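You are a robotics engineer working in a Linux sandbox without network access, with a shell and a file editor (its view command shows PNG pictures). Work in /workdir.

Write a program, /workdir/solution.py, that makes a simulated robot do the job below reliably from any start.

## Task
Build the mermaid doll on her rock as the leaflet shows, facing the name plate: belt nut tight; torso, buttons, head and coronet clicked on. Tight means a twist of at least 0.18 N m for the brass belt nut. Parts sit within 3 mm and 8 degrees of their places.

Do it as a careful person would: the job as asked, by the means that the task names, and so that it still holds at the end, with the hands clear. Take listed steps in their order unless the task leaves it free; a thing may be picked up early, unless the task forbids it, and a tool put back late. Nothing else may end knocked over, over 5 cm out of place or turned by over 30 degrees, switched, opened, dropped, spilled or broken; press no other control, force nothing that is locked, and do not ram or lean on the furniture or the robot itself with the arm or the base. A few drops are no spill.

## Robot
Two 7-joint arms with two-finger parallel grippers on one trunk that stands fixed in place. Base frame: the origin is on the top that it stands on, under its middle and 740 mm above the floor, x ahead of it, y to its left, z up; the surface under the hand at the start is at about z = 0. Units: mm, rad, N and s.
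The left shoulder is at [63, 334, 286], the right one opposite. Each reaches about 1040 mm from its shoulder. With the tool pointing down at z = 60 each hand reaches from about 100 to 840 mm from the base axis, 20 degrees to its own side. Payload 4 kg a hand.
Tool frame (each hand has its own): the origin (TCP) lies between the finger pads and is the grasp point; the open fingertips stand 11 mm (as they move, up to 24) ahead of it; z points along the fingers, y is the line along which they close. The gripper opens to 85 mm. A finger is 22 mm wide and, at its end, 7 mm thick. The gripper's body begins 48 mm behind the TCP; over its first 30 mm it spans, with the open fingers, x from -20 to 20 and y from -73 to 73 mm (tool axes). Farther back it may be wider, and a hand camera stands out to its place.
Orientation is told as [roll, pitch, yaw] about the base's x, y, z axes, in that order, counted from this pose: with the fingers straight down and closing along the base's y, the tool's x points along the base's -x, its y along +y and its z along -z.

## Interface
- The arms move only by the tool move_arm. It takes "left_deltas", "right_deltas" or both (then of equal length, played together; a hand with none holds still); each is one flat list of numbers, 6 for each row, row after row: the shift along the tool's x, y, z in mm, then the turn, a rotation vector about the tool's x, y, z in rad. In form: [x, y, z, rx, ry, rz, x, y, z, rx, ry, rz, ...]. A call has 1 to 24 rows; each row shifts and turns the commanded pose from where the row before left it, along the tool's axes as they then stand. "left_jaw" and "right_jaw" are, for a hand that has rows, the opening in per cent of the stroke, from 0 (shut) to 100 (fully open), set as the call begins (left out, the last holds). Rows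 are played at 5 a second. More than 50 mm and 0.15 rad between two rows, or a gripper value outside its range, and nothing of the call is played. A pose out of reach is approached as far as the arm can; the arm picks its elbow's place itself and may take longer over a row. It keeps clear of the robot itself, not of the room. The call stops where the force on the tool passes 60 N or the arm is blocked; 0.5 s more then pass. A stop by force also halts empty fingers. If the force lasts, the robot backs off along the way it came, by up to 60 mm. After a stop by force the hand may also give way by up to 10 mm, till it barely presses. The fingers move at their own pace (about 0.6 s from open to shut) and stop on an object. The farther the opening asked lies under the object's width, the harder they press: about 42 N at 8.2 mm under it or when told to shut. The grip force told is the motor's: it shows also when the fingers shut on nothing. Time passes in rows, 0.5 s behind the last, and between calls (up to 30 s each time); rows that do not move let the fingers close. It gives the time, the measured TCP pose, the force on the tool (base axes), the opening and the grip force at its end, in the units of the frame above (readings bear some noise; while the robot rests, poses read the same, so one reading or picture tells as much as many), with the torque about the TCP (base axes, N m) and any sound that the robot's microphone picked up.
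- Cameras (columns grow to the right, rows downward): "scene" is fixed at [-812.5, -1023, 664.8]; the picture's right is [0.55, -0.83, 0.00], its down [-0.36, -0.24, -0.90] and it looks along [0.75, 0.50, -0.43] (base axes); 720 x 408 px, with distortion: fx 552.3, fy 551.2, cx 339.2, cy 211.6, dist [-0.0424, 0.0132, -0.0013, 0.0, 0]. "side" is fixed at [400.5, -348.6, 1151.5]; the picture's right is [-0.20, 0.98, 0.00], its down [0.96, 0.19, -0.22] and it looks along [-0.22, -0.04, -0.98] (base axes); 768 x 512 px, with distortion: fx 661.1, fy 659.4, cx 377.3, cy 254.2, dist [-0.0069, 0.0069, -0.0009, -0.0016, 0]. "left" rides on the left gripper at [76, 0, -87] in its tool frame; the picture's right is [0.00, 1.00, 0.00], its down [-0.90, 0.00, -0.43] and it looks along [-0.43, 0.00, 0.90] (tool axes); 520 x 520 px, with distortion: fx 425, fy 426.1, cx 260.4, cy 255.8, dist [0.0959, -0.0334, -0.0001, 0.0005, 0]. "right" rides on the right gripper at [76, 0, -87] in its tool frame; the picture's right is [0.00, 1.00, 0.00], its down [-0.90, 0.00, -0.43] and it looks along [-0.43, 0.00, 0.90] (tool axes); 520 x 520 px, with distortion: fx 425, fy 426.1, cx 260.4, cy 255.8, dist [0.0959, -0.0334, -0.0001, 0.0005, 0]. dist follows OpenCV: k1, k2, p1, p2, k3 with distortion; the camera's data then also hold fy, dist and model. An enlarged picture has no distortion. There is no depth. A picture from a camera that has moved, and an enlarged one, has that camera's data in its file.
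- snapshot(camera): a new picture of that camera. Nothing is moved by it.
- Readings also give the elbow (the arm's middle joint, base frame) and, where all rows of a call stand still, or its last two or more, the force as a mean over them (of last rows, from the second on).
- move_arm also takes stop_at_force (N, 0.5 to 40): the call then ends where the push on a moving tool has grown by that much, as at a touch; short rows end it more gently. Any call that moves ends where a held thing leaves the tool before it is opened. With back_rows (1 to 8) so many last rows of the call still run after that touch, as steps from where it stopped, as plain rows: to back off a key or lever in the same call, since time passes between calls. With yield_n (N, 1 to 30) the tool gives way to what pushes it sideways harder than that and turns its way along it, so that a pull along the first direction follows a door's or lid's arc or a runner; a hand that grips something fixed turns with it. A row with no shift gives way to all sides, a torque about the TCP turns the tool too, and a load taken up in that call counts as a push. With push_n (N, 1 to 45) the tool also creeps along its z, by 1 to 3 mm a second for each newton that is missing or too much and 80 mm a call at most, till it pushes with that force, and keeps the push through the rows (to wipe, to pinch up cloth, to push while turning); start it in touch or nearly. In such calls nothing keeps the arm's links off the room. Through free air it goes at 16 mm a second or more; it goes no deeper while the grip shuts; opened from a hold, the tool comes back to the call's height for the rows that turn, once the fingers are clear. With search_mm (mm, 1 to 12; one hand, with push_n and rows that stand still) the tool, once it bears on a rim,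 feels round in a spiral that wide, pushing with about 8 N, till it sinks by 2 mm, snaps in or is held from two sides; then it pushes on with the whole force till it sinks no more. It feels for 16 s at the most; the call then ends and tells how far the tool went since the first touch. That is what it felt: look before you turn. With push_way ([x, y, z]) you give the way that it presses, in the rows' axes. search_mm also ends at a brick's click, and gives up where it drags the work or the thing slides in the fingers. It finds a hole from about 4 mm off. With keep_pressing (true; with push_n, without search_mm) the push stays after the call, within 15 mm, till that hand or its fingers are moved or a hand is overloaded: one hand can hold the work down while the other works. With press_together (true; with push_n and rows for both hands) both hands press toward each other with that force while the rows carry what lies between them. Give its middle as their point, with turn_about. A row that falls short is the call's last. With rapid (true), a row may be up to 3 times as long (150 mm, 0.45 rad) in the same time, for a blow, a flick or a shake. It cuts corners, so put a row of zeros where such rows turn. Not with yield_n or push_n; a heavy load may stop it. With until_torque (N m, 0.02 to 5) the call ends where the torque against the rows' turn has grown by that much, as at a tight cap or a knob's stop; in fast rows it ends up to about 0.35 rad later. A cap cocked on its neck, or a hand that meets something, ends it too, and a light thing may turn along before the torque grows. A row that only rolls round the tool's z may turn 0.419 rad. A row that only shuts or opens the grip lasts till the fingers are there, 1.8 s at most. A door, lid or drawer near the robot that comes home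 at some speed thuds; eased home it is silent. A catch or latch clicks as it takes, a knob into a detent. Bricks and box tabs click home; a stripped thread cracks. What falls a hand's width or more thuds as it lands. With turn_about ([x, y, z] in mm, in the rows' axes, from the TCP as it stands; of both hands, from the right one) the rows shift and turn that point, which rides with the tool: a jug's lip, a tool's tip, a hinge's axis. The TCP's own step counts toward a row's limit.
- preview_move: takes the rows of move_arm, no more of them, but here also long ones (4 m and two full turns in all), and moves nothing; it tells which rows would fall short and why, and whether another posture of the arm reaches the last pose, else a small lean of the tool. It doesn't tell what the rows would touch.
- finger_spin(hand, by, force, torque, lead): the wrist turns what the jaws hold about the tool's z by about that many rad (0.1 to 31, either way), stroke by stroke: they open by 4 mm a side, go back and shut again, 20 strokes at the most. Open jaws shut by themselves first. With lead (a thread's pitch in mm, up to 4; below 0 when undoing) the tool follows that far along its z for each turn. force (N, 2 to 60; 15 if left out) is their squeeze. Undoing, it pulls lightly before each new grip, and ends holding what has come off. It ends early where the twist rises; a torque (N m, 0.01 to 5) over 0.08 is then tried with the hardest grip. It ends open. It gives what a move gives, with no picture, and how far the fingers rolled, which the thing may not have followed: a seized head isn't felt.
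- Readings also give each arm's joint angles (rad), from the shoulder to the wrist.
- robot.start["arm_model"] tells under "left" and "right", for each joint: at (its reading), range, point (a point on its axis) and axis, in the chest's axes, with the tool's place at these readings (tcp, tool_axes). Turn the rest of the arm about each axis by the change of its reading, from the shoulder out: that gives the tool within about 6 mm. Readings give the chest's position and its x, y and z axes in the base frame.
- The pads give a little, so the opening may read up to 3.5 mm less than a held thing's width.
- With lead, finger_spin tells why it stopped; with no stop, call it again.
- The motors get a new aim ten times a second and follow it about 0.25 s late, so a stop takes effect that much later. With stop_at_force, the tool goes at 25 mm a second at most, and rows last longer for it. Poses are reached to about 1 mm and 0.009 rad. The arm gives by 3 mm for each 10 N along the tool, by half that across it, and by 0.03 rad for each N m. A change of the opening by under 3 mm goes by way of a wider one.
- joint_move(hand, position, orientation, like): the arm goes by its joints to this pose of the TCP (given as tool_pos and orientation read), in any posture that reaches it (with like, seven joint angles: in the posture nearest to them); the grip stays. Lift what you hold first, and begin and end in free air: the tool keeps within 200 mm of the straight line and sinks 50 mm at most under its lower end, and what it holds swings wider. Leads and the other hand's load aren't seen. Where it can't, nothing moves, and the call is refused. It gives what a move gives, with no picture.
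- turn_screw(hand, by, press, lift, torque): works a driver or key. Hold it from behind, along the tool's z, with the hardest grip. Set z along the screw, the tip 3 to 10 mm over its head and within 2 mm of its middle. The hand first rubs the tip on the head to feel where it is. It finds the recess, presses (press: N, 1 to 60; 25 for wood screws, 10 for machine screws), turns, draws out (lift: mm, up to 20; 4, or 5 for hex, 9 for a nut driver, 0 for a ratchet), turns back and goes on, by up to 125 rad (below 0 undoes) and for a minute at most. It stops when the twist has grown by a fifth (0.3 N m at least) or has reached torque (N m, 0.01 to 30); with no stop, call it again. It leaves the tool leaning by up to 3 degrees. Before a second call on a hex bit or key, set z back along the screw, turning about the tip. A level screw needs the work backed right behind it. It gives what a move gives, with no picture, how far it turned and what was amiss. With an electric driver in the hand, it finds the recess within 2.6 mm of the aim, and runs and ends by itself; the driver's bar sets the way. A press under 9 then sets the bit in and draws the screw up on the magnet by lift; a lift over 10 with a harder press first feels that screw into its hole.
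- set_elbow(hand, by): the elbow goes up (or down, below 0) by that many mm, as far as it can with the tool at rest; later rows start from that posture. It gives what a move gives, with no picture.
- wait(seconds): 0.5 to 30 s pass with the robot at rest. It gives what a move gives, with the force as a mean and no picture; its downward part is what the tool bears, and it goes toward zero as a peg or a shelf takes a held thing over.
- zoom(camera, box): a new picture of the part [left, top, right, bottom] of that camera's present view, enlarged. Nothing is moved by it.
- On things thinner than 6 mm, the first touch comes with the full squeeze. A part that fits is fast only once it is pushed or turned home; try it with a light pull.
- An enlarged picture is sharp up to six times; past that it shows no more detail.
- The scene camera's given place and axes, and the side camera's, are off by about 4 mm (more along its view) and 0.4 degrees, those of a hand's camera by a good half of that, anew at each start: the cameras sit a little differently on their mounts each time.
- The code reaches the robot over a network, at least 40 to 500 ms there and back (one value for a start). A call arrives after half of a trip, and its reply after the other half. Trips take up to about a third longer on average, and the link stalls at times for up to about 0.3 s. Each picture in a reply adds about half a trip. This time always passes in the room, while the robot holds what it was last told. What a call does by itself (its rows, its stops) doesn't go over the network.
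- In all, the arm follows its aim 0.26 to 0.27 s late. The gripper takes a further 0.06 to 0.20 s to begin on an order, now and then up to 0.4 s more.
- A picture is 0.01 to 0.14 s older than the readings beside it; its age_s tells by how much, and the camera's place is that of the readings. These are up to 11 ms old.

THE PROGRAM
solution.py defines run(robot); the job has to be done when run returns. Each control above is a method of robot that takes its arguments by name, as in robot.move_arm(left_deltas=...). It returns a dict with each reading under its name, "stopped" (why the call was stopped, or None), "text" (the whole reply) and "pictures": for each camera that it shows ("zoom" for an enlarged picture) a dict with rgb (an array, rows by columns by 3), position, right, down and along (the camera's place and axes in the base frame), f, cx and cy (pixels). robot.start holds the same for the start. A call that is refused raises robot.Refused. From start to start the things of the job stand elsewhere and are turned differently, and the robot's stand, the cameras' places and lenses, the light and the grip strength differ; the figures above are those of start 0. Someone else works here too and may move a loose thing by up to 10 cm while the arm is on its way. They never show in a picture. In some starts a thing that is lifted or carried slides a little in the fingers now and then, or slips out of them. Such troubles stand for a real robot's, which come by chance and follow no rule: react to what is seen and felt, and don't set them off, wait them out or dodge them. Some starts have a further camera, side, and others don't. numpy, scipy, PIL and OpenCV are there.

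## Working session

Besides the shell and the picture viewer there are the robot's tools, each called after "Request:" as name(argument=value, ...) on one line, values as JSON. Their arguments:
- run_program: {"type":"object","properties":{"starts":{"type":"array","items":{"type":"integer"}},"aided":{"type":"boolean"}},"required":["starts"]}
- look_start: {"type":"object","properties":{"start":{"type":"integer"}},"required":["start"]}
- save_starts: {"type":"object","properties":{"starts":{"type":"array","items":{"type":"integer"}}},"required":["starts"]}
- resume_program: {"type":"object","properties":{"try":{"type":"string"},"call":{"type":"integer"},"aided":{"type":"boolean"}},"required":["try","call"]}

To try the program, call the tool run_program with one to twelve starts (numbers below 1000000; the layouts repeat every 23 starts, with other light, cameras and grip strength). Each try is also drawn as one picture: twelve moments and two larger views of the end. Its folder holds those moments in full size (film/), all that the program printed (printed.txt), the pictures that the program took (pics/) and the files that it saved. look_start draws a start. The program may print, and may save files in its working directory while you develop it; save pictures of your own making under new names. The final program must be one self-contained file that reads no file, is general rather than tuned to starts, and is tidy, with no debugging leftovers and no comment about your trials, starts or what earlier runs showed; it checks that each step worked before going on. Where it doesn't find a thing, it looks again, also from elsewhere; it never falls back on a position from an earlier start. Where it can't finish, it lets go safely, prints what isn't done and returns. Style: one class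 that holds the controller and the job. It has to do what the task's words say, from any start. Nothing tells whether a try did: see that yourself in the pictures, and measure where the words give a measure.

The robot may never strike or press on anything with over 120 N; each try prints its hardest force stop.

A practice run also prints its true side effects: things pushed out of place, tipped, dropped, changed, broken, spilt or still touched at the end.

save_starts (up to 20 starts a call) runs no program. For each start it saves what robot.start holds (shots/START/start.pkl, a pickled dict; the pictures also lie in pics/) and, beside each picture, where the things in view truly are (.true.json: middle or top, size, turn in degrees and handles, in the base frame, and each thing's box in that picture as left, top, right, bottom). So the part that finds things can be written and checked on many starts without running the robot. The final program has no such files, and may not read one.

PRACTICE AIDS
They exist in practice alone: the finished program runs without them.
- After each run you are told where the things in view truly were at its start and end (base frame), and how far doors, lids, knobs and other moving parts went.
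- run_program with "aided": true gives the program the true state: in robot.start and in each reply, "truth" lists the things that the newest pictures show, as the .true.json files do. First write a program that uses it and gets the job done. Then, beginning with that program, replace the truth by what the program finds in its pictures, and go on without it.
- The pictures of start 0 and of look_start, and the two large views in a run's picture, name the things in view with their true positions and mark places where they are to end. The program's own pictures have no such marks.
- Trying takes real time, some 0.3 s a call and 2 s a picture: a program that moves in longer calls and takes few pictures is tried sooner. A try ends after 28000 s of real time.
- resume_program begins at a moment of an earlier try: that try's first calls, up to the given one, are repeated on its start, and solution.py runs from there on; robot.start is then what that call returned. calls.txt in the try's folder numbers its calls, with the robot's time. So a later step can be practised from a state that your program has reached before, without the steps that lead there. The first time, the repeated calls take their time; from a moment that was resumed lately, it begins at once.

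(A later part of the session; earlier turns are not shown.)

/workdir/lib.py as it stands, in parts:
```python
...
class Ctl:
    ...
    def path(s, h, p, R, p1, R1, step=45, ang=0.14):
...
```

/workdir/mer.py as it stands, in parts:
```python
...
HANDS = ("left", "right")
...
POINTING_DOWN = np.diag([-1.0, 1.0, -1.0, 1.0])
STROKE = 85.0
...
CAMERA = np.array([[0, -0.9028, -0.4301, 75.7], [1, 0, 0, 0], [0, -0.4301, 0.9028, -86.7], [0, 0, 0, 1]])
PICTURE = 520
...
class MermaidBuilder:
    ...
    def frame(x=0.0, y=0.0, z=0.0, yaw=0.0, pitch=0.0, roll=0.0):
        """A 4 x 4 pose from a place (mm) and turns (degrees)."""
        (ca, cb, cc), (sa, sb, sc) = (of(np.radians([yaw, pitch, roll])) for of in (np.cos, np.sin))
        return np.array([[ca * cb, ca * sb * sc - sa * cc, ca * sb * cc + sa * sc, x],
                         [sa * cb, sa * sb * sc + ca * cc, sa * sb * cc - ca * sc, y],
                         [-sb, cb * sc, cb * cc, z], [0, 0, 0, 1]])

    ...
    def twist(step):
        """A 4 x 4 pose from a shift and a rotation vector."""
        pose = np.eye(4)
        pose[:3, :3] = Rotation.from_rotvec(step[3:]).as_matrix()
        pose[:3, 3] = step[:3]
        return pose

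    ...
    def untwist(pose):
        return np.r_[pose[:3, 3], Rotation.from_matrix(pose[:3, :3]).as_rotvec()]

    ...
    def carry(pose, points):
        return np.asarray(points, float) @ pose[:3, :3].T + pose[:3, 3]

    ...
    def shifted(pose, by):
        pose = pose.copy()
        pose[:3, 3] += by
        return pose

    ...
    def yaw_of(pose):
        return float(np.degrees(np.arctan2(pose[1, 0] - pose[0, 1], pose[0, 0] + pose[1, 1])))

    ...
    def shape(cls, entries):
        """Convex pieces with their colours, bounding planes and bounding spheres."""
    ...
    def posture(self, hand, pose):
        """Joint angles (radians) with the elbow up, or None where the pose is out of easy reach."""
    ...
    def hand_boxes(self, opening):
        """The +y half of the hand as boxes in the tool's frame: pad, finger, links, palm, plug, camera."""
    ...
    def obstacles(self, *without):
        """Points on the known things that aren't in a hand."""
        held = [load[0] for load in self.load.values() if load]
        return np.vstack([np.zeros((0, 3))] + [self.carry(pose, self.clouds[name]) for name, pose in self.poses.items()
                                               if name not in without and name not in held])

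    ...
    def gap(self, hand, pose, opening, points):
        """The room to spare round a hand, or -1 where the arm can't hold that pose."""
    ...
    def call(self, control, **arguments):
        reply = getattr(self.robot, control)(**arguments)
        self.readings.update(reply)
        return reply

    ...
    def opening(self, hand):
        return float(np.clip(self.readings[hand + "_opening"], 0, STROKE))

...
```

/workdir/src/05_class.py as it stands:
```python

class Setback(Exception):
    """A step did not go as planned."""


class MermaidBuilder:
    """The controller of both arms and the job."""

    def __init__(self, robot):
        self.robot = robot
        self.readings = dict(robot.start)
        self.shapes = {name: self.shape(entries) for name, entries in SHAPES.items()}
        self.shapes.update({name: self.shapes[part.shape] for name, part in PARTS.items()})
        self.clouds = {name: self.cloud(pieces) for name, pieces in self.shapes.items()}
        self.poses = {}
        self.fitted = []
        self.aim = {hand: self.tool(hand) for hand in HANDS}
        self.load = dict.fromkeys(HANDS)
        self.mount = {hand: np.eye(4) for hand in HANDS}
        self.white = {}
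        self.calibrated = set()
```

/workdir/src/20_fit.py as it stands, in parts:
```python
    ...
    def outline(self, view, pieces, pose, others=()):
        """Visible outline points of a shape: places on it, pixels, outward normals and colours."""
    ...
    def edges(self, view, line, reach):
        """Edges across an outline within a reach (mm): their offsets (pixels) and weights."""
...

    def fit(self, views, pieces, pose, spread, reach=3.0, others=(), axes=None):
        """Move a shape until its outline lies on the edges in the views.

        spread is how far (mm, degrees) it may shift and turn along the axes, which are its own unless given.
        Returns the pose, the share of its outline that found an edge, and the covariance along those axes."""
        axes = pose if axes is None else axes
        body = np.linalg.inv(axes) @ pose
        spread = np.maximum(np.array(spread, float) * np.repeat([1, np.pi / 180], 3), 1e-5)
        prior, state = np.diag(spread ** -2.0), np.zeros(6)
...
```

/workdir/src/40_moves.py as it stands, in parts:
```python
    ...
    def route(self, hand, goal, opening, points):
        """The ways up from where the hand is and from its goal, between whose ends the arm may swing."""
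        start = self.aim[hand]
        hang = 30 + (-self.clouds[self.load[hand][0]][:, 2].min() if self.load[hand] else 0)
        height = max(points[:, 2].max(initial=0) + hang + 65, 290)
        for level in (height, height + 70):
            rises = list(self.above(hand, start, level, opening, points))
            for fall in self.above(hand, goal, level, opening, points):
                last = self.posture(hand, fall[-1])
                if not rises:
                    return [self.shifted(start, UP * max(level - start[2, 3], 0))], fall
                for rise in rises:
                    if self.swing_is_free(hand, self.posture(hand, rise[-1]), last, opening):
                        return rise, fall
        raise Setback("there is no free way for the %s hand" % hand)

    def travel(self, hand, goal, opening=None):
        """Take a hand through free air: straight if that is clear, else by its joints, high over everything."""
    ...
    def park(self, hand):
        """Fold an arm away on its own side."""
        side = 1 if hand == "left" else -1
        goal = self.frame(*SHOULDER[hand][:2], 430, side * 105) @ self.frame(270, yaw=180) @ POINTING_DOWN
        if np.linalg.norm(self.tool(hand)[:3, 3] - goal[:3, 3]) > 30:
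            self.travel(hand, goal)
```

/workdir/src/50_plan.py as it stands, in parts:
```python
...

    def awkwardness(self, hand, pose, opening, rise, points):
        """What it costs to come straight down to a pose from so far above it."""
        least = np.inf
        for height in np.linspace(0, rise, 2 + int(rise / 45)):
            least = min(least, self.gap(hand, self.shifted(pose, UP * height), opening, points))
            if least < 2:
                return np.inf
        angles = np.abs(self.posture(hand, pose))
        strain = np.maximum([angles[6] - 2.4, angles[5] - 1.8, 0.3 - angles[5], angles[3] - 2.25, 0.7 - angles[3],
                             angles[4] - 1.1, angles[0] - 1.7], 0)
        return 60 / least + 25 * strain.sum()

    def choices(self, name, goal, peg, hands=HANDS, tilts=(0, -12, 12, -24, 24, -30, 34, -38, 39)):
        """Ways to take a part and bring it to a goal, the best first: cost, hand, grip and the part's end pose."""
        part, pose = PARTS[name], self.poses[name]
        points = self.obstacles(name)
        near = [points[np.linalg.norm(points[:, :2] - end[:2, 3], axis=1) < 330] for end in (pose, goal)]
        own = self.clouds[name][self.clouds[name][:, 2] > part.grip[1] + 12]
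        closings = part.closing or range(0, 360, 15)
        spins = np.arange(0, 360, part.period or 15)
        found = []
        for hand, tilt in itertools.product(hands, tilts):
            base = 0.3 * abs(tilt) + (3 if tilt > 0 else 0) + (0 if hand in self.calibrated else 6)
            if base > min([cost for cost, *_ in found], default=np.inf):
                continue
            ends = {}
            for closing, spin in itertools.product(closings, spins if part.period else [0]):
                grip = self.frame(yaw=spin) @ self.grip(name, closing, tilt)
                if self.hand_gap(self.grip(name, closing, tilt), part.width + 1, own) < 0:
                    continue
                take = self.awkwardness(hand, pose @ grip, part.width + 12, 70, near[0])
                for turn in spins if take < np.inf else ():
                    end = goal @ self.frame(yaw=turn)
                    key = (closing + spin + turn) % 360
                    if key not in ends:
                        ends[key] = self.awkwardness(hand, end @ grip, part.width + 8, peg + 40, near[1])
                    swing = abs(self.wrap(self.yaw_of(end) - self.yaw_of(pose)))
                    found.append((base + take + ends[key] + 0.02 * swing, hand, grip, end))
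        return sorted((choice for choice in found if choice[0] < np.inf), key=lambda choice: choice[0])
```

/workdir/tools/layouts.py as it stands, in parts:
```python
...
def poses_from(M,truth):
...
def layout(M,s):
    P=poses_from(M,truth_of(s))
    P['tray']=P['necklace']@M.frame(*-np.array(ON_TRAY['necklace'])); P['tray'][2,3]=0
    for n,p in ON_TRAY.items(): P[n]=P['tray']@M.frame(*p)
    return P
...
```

View /tmp/g.png

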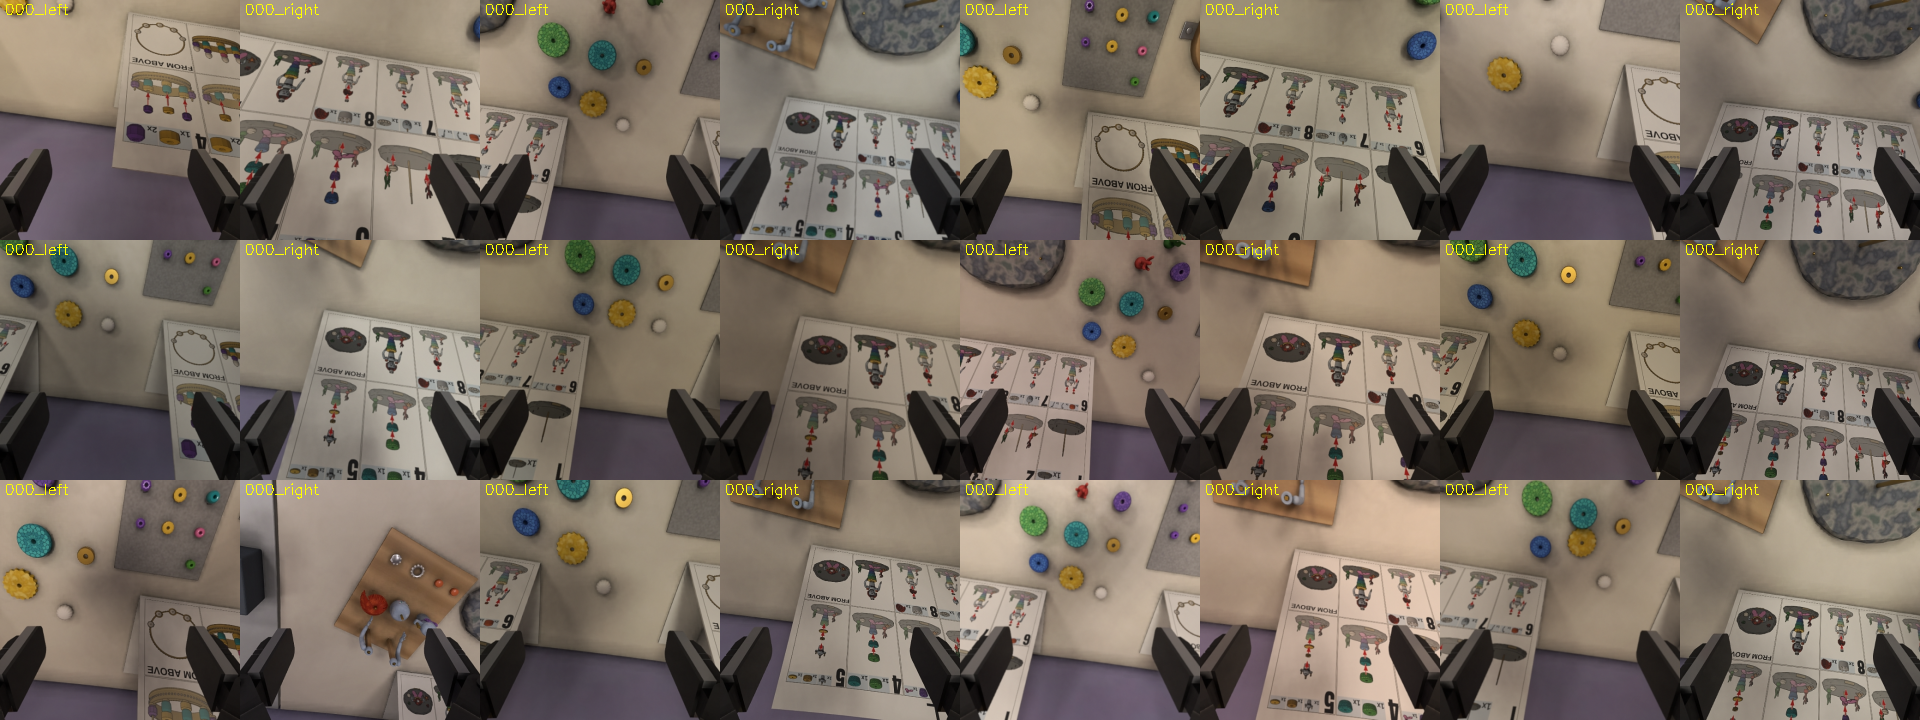

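```bash
cd /workdir
python3 - <<'E'
import re
s=open('src/20_fit.py').read()
a=s.index('    def fit(self'); 
s=s[:a]+'''    def fit(self, views, pieces, pose, spread, reach=3.0, others=(), axes=None, camera=(0,) * 6):
        """Move a shape until its outline lies on the edges in the views.

        spread is how far (mm, degrees) it may shift and turn along the axes, which are its own unless given;
        camera is the same for the camera on its mount. The score is the share of the outline that found an edge."""
        axes = pose if axes is None else axes
        body = np.linalg.inv(axes) @ pose
        spread = np.maximum(np.r_[spread, camera] * np.tile(np.repeat([1, np.pi / 180], 3), 2), 1e-6)
        prior, state, score = np.diag(spread ** -2.0), np.zeros(12), 0.0
        for span in (reach, reach / 2, reach / 4 + 0.3, 0.8, 0.8)[0 if reach > 1.6 else 1:]:
            here, mount = axes @ self.twist(state[:6]), self.twist(state[6:])
            rows, offsets, weights, noise = [], [], [], []
            for view in views:
                view = dict(view, pose=view["pose"] @ mount, inverse=np.linalg.inv(view["pose"] @ mount))
                line = self.outline(view, pieces, here @ body, others)
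                if len(line["points"]) < 4:
                    continue
                where, weight = self.edges(view, line, span)
                local = self.carry(body, line["points"])
                seen = self.carry(view["inverse"] @ here, local)
                drift = np.c_[line["normals"], -(line["normals"] * seen[:, :2]).sum(1) / seen[:, 2]]
                drift *= view["f"] / seen[:, 2:] / line["scale"]
                pull = drift @ (view["inverse"] @ here)[:3, :3]
                rows.append(np.c_[drift @ (view["inverse"] @ axes)[:3, :3], np.cross(local, pull),
                                  -drift, np.cross(drift, seen)])
                offsets.append(where / line["scale"])
                weights.append(weight)
                noise.append(np.full(len(where), np.hypot(0.2, 0.5 / line["scale"])))
            if not rows:
                return Match(pose, 0.0, np.eye(4))
            rows, offsets, weights, noise = (np.concatenate(a) for a in (rows, offsets, weights, noise))
            step = np.zeros(12)
            for width in np.array([0.6, 0.5, 0.4, 0.3, 0.25, 0.2]) * span:
                sigma = np.maximum(width, noise)
                belief = weights * np.exp(-0.5 * ((offsets - (rows @ step)[:, None]) / sigma[:, None]) ** 2)
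                total = belief.sum(1)
                trust = total / (total + 0.25) / sigma ** 2 / 6
                aim = (belief * offsets).sum(1) / (total + 1e-9)
                step = np.linalg.solve((rows.T * trust) @ rows + prior, rows.T @ (trust * aim) - prior @ state)
            state += step
            miss = (offsets - (rows @ step)[:, None]) / (1.5 * noise[:, None])
            score = float((weights * np.exp(-0.5 * miss ** 2)).max(1).sum() / (len(rows) + 5))
        return Match(axes @ self.twist(state[:6]) @ body, score, self.twist(state[6:]))
'''
open('src/20_fit.py','w').write(s)
s=open('src/05_class.py').read()
s=s.replace('''

class Setback''','''
Match = namedtuple("Match", "pose score mount")


class Setback''')
open('src/05_class.py','w').write(s)
E
cat > src/25_look.py <<'E'
    # ------------------------------------------------------------------ pictures

    def table_colour(self, rgb):
        """The commonest colour of a picture that shows mostly table."""
        pixels = cv2.resize(rgb, None, fx=0.25, fy=0.25, interpolation=cv2.INTER_AREA).reshape(-1, 3).astype(float)
        pixels = pixels[pixels.sum(1) > 0.6 * np.percentile(pixels.sum(1), 70)]
        chroma = self.chroma(pixels)
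        middle = np.median(chroma, axis=0)
        for radius in (0.04, 0.025, 0.015, 0.015):
            distance = np.linalg.norm(chroma - middle, axis=1)
            near = distance <= max(radius, np.percentile(distance, 10))
            middle = chroma[near].mean(0)
        return np.median(pixels[near], axis=0)

    def make_view(self, hand, picture):
        """A hand's picture without distortion and with the table's colour as grey, its camera and the fingers in it."""
        rgb, centre = picture["rgb"], np.array([picture["cx"], picture["cy"]])
        if "dist" in picture:
            given = np.array([[picture["f"], 0, centre[0]], [0, picture["fy"], centre[1]], [0, 0, 1]])
            plain = np.array([[picture["f"], 0, centre[0]], [0, picture["f"], centre[1]], [0, 0, 1]])
            grid = cv2.initUndistortRectifyMap(given, np.array(picture["dist"], float), None, plain,
                                               rgb.shape[1::-1], cv2.CV_32FC1)
            rgb = cv2.remap(rgb, *grid, cv2.INTER_CUBIC, borderMode=cv2.BORDER_REPLICATE)
        if hand not in self.white:
            self.white[hand] = self.table_colour(rgb)
        axes = Rotation.from_matrix(np.c_[picture["right"], picture["down"], picture["along"]])
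        pose = self.twist(np.r_[picture["position"], axes.as_rotvec()])
        tool = pose @ np.linalg.inv(CAMERA)
        boxes = self.hand_boxes(self.opening(hand))[:4]
        fingers = self.shape([("hand", "box", *box) for box in np.r_[boxes, boxes[:, [0, 1, 3, 2, 4, 5]] * [1, 1, -1, -1, 1, 1]]])
        pose = pose @ self.mount[hand]
        return dict(rgb=(rgb / self.white[hand]).astype(np.float32), f=picture["f"], centre=centre, pose=pose,
                    inverse=np.linalg.inv(pose), tool=tool, hand=[(fingers, tool)], blurred={})

    def snapshot(self, hand):
        return self.make_view(hand, self.call("snapshot", camera=hand)["pictures"][hand])

    def close_up(self, hand, points, margin):
        """An enlarged picture of these points with a margin (mm) round them."""
        lens = self.robot.start["pictures"][hand]
        seen = self.carry(np.linalg.inv(self.tool(hand) @ CAMERA @ self.mount[hand]), points)
        depth = np.maximum(seen[:, 2:], 60)
        flat = seen[:, :2] / depth
        flat *= 1 + lens["dist"][0] * np.minimum((flat ** 2).sum(1, keepdims=True), 0.5)
        pixels, rim = flat * lens["f"] + [lens["cx"], lens["cy"]], margin * lens["f"] / depth
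        low, high = np.clip([(pixels - rim).min(0), (pixels + rim).max(0)], 0, PICTURE)
        half = np.clip((high - low).max() / 2, PICTURE / 12, PICTURE / 2 - 1)
        middle = np.clip((low + high) / 2, half + 0.5, PICTURE - half - 0.5)
        box = np.r_[middle - half, middle + half].tolist()
        return self.make_view(hand, self.call("zoom", camera=hand, box=box)["pictures"]["zoom"])

    def viewpoints(self, hand, point, distance, tilts):
        """Free poses of a hand that show a point from this distance: what each costs, its tilt and the pose."""
        points, found = self.obstacles(), []
        for tilt, heading in itertools.product(tilts, range(0, 360, 20)):
            pose = self.frame(yaw=heading, pitch=-tilt) @ POINTING_DOWN
            pose = self.shifted(pose, point - self.carry(pose @ CAMERA, [0, -0.08 * distance, distance]))
            if self.gap(hand, pose, STROKE, points) > 20:
                found.append((self.strain(hand, pose), tilt, pose))
        return found
E
python3 - <<'E'
s=open('/workdir/src/50_plan.py').read()
a=s.index("        angles = np.abs(self.posture(hand, pose))"); b=s.index("    def choices")
s=s[:a]+"        return 60 / least + self.strain(hand, pose)\n\n"+s[b:]
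s=s.replace("    def awkwardness(",'''    def strain(self, hand, pose):
        """A cost for coming near the ends of the joints' ranges."""
        angles = np.abs(self.posture(hand, pose))
        return 25 * np.maximum([angles[6] - 2.4, angles[5] - 1.8, 0.3 - angles[5], angles[3] - 2.25, 0.7 - angles[3],
                                angles[4] - 1.1, angles[0] - 1.7], 0).sum()

    def awkwardness(''')
open('/workdir/src/50_plan.py','w').write(s)
E
cat build.py; python3 build.py; python3 - <<'E'
import sys; sys.path.insert(0,'/workdir'); sys.path.insert(0,'/workdir/tools')
from layouts import *
np.set_printoptions(precision=2,suppress=True,linewidth=200)
M=MermaidBuilder(Fake)
for f in sorted(glob.glob('runs/014_start1/*.pkl'))[:12]:
    d=pickle.load(open(f,'rb'))
    if not isinstance(d,dict): continue
    P=np.eye(4); P[:3,:3]=np.c_[d['right'],d['down'],d['along']]; P[:3,3]=d['position']
    print(M.untwist(np.linalg.inv(d['tool'])@P@np.linalg.inv(CAMERA))*[1,1,1,1e3,1e3,1e3], d.get('age_s'))
st=pickle.load(open('shots/0/start.pkl','rb')); print({k:v for k,v in st['pictures']['left'].items() if k!='rgb'})
for s in (0,1,2):
    M.poses=layout(M,s)
    for h in HANDS:
        for d in (330,450):
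            v=M.viewpoints(h,M.carry(M.poses['rock'],[0,0,70]),d,(-25,0,15))
            print(s,h,d,len(v),[(t,round(M.posture(h,p)[6],1)) for c,t,p in v if c<3][::3])
M.poses={}
for h,x,y in (('left',300,450),('left',300,120),('right',300,-150),('right',300,-450),('right',200,-700)):
    v=M.viewpoints(h,np.array([x,y,0.]),520,(-25,)); print(h,x,y,[(round(c),round(M.posture(h,p)[6],1),round(M.yaw_of(p@POINTING_DOWN))) for c,t,p in v])
E
```

```text
import glob,sys
src=''.join(open(f).read() for f in sorted(glob.glob('/workdir/src/[0-9]*.py')))
open('/workdir/mer.py','w').write(src)
if len(sys.argv)>1: open('/workdir/solution.py','w').write(src)
[ 0.47  0.73 -0.16  0.41  0.26  0.45] 0.104
[-0.24  0.19 -0.5  -1.88 -1.37  1.35] 0.09
[-0.47  0.51  0.02 -0.2  -1.07  1.28] 0.101
[-0.35  0.73  0.01 -1.04 -1.18 -0.45] 0.081
[-0.24  0.64  0.13  0.42 -1.   -0.09] 0.082
[-0.37  0.75  0.4   0.61  0.68 -0.37] 0.096
[-0.07  0.41 -0.07 -1.07 -0.91  0.45] 0.088
[-0.15  0.66  0.09 -1.15 -0.34  0.75] 0.092
[-0.25  0.61 -0.26 -1.27 -0.36  0.71] 0.111
[-0.28  0.22  0.07 -1.2   0.    0.5 ] 0.086
[-0.23  1.15 -0.1   1.23 -0.55 -0.32] 0.103
[ 0.35 -0.92 -0.28 -0.5   0.29  1.43] 0.108
{'position': array([467.7, -32.4, 423.3]), 'right': array([0., 1., 0.]), 'down': array([ 0.9 , -0.  ,  0.43]), 'along': array([ 0.43,  0.  , -0.9 ]), 'f': 425.0, 'cx': 260.4, 'cy': 255.8, 'fy': 426.1, 'dist': array([ 0.1 , -0.03, -0.  ,  0.  ,  0.  ]), 'model': 'radial', 'age_s': 0.039}
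0 left 330 2 [(-25, np.float64(0.5))]
0 left 450 1 []
0 right 330 38 [(-25, np.float64(-2.5)), (-25, np.float64(2.2)), (0, np.float64(-2.2)), (0, np.float64(-1.2)), (0, np.float64(-0.3)), (0, np.float64(0.6)), (0, np.float64(1.6)), (15, np.float64(-1.0)), (15, np.float64(-0.5)), (15, np.float64(0.0)), (15, np.float64(0.5)), (15, np.float64(1.1))]
0 right 450 42 [(-25, np.float64(-2.4)), (-25, np.float64(-1.8)), (-25, np.float64(2.4)), (0, np.float64(-1.3)), (0, np.float64(-0.5)), (0, np.float64(0.3)), (0, np.float64(1.1)), (0, np.float64(2.1)), (15, np.float64(-0.6)), (15, np.float64(-0.1)), (15, np.float64(0.3)), (15, np.float64(0.8))]
1 left 330 48 [(-25, np.float64(2.5)), (-25, np.float64(1.8)), (-25, np.float64(-0.3)), (0, np.float64(2.2)), (0, np.float64(1.2)), (0, np.float64(0.2)), (0, np.float64(-0.7)), (0, np.float64(-1.7)), (15, np.float64(1.6)), (15, np.float64(0.8)), (15, np.float64(0.1)), (15, np.float64(-0.5)), (15, np.float64(-1.2)), (15, np.float64(2.1))]
1 left 450 38 [(-25, np.float64(2.4)), (-25, np.float64(1.6)), (-25, np.float64(-0.3)), (0, np.float64(2.1)), (0, np.float64(1.1)), (0, np.float64(0.2)), (0, np.float64(-0.6)), (0, np.float64(-1.6)), (15, np.float64(0.7)), (15, np.float64(-0.5)), (15, np.float64(-1.1)), (15, np.float64(1.8))]
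1 right 330 43 [(-25, np.float64(2.3)), (-25, np.float64(-1.9)), (-25, np.float64(1.2)), (-25, np.float64(2.1)), (0, np.float64(-2.4)), (0, np.float64(-1.4)), (0, np.float64(-0.4)), (0, np.float64(0.6)), (0, np.float64(1.6)), (15, np.float64(2.4)), (15, np.float64(-1.3)), (15, np.float64(-0.6)), (15, np.float64(1.0))]
1 right 450 30 [(-25, np.float64(-1.8)), (-25, np.float64(1.1)), (0, np.float64(1.9)), (0, np.float64(-2.0)), (0, np.float64(-1.0)), (0, np.float64(1.2)), (15, np.float64(-1.6)), (15, np.float64(1.2))]
2 left 330 2 [(-25, np.float64(0.5))]
2 left 450 1 []
2 right 330 38 [(-25, np.float64(-2.5)), (-25, np.float64(2.2)), (0, np.float64(-2.2)), (0, np.float64(-1.2)), (0, np.float64(-0.3)), (0, np.float64(0.6)), (0, np.float64(1.6)), (15, np.float64(-1.0)), (15, np.float64(-0.5)), (15, np.float64(0.0)), (15, np.float64(0.5)), (15, np.float64(1.1))]
2 right 450 42 [(-25, np.float64(-2.4)), (-25, np.float64(-1.8)), (-25, np.float64(2.4)), (0, np.float64(-1.3)), (0, np.float64(-0.5)), (0, np.float64(0.3)), (0, np.float64(1.1)), (0, np.float64(2.1)), (15, np.float64(-0.6)), (15, np.float64(-0.1)), (15, np.float64(0.3)), (15, np.float64(0.8))]
left 300 450 [(7, np.float64(2.6), 80), (1, np.float64(2.4), 100), (0, np.float64(2.1), 120), (0, np.float64(1.9), 140), (0, np.float64(1.6), 160), (0, np.float64(1.2), 180), (0, np.float64(-1.4), -120), (0, np.float64(-1.7), -100), (0, np.float64(-2.0), -80), (0, np.float64(-2.2), -60), (3, np.float64(-2.4), -40), (10, np.float64(-2.6), -20)]
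left 300 120 [(4, np.float64(2.4), 20), (0, np.float64(2.2), 40), (0, np.float64(2.0), 60), (0, np.float64(1.7), 80), (0, np.float64(1.4), 100), (0, np.float64(0.8), 120), (0, np.float64(-0.9), 160), (0, np.float64(-1.4), 180), (0, np.float64(-1.7), -160), (0, np.float64(-2.0), -140), (1, np.float64(-2.2), -120), (5, np.float64(-2.4), -100)]
right 300 -150 [(3, np.float64(-2.4), 100), (0, np.float64(-2.2), 120), (0, np.float64(-2.0), 140), (0, np.float64(-1.7), 160), (0, np.float64(-1.4), 180), (0, np.float64(-0.8), -160), (0, np.float64(1.0), -120), (0, np.float64(1.5), -100), (0, np.float64(1.8), -80), (0, np.float64(2.1), -60), (1, np.float64(2.3), -40), (6, np.float64(2.5), -20)]
right 300 -450 [(10, np.float64(-2.6), 20), (3, np.float64(-2.4), 40), (0, np.float64(-2.2), 60), (0, np.float64(-2.0), 80), (0, np.float64(-1.7), 100), (0, np.float64(-1.4), 120), (0, np.float64(1.2), 180), (0, np.float64(1.6), -160), (0, np.float64(1.9), -140), (0, np.float64(2.1), -120), (1, np.float64(2.4), -100), (7, np.float64(2.6), -80)]
right 200 -700 [(4, np.float64(-2.2), 0), (0, np.float64(-2.0), 20), (0, np.float64(-1.8), 40), (0, np.float64(-1.4), 60), (0, np.float64(-1.0), 80), (0, np.float64(-0.4), 100), (0, np.float64(0.4), 120), (0, np.float64(1.0), 140), (1, np.float64(1.4), 160), (1, np.float64(1.7), 180), (0, np.float64(2.0), -160), (3, np.float64(2.2), -140)]
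```

```bash
cd /workdir; python3 - <<'E'
import sys; sys.path.insert(0,'/workdir'); sys.path.insert(0,'/workdir/tools')
from layouts import *
np.set_printoptions(precision=2,suppress=True,linewidth=200)
M=MermaidBuilder(Fake)
for h in HANDS:
    E=[]
    for s in range(23):
        st=pickle.load(open(f'shots/{s}/start.pkl','rb')); M.readings=st; d=st['pictures'][h]
        P=np.eye(4); P[:3,:3]=np.c_[d['right'],d['down'],d['along']]; P[:3,3]=d['position']
        E.append(M.untwist(np.linalg.inv(M.tool(h))@P@np.linalg.inv(CAMERA))*[1,1,1,1e3,1e3,1e3])
    print(h,np.mean(E,0),np.std(E,0))
for r in sorted(glob.glob('runs/01*')):
    E=[]
    for f in sorted(glob.glob(r+'/*.pkl')):
        d=pickle.load(open(f,'rb'))
        if not isinstance(d,dict) or 'tool' not in d: continue
        P=np.eye(4); P[:3,:3]=np.c_[d['right'],d['down'],d['along']]; P[:3,3]=d['position']
        E.append(M.untwist(np.linalg.inv(d['tool'])@P@np.linalg.inv(CAMERA))*[1,1,1,1e3,1e3,1e3])
    if E: print(r,len(E),np.mean(E,0),np.std(E,0),np.median(E,0))
print(st['pictures']['left']['position'],st['pictures']['left']['down'].tolist(),st['left_orientation'], st['left_tool_pos'])
E
```

```text
left [-0.23  0.01  0.05 -0.15  0.07  0.16] [0.52 0.46 0.18 0.7  1.38 0.75]
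right [ 0.08 -0.19 -0.25 -0.24 -0.25  0.35] [0.27 0.27 0.16 0.77 1.22 0.68]
runs/010_start1 25 [ 0.19  0.17 -0.05 -0.42 -0.15  0.45] [0.37 0.52 0.32 1.45 1.47 0.6 ] [ 0.26  0.38 -0.12 -0.37 -0.51  0.48]
runs/011_start1 7 [-0.34  0.13 -0.35 -0.25 -0.46  0.27] [0.17 0.36 0.18 0.69 0.62 0.56] [-0.36  0.17 -0.35  0.03 -0.37  0.44]
runs/012_start1 5 [ 0.59  0.34 -0.35 -0.32 -0.8   0.65] [0.29 0.2  0.39 0.71 1.82 0.49] [ 0.57  0.32 -0.33 -0.64 -0.14  0.77]
runs/013_start1 28 [ 0.22  0.12 -0.03  0.23 -0.33  0.88] [0.47 0.58 0.24 1.15 1.54 0.55] [ 0.32  0.25 -0.05  0.12 -0.21  0.93]
runs/014_start1 21 [-0.02 -0.01 -0.01 -0.33 -0.23  0.57] [0.29 0.67 0.28 0.91 0.72 0.63] [-0.09  0.19  0.02 -0.5   0.    0.58]
runs/014_start24 21 [ 0.07  0.01 -0.1   0.03 -0.21 -0.53] [0.51 0.31 0.17 1.15 0.78 0.58] [ 0.15 -0.09 -0.04 -0.21 -0.19 -0.54]
[300.1 -19.3 353.8] [0.9028, 0.0005, 0.4302] [0.0, 0.0, 0.0] [375.7, -18.9, 267.0]
```

```bash
cd /workdir; python3 - <<'E'
s=open('/workdir/src/40_moves.py').read()
s=s.replace("height = max(points[:, 2].max(initial=0) + hang + 65, 290)","height = max(points[:, 2].max(initial=0) + hang + 65, 290 if \"rock\" in self.poses else 380)")
s=s.replace('''        if np.linalg.norm(self.tool(hand)[:3, 3] - goal[:3, 3]) > 30:
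            self.travel(hand, goal)
''','''        if np.linalg.norm(self.tool(hand)[:3, 3] - goal[:3, 3]) > 30:
            self.travel(hand, goal, None if self.load[hand] else STROKE)

    def make_way(self, hand):
        self.park("right" if hand == "left" else "left")
''')
open('/workdir/src/40_moves.py','w').write(s)
s=open('/workdir/src/25_look.py').read()
s+='''
    def go_and_see(self, hand, point, distance, tilts=(0, -25, 15)):
        """Bring a hand to the handiest pose that shows a point."""
        now = self.aim[hand]
        found = [(cost + 0.2 * abs(tilt - tilts[0]) + 3 * np.linalg.norm(self.untwist(np.linalg.inv(now) @ pose)[3:]),
                  k, pose) for k, (cost, tilt, pose) in enumerate(self.viewpoints(hand, point, distance, tilts))]
        if not found:
            raise Setback("the %s hand has no view of that place" % hand)
        self.make_way(hand)
        self.travel(hand, min(found)[2], None if self.load[hand] else STROKE)
'''
open('/workdir/src/25_look.py','w').write(s)
E
python3 build.py
cat > solution.py <<'E'
import sys; sys.path.insert(0,'/workdir'); sys.path.insert(0,'/workdir/tools')
from layouts import *
import pickle
class C(MermaidBuilder):
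    shots=[]
    def call(s,control,**a):
        r=super().call(control,**a)
        if r.get('stopped'): print(control,r['stopped'])
        return r
    def make_view(s,hand,picture):
        d=dict(picture); d['rgb']=cv2.imencode('.png',picture['rgb'])[1]
        s.shots.append(dict(tag=s.tag,hand=hand,picture=d,opening=s.opening(hand),truth=s.readings.get('truth')))
        return super().make_view(hand,picture)
def run(robot):
    s=C(robot); T={t['name']:t for t in robot.start['truth']}
    for h,x,y in (('left',300,450),('left',300,130),('right',300,-150),('right',300,-450),('right',200,-700)):
        s.go_and_see(h,np.array([x,y,0.]),520,(-25,)); s.tag='station'; v=s.snapshot(h)
        print(h,x,y,s.readings['time'])
        T.update({t['name']:t for t in s.readings['truth']})
    P=poses_from(s,T.values()); s.poses=P
    for h in HANDS:
        vs=[(s.posture(h,p)[6],k,p) for k,(c,t,p) in enumerate(s.viewpoints(h,s.carry(P['rock'],[0,0,70]),330,(0,-25))) if c<3]
        if len(vs)<6: continue
        vs.sort(); s.make_way(h)
        for q in np.linspace(vs[0][0],vs[-1][0],4):
            p=min(vs,key=lambda v:abs(v[0]-q))[2]; s.travel(h,p); s.tag='cal'; s.close_up(h,s.carry(P['rock'],s.clouds['rock']),5)
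            print(h,q,s.readings['time'])
    pickle.dump((s.shots,list(T.values())),open('shots.pkl','wb'))
E
```

```text
(no output)
```

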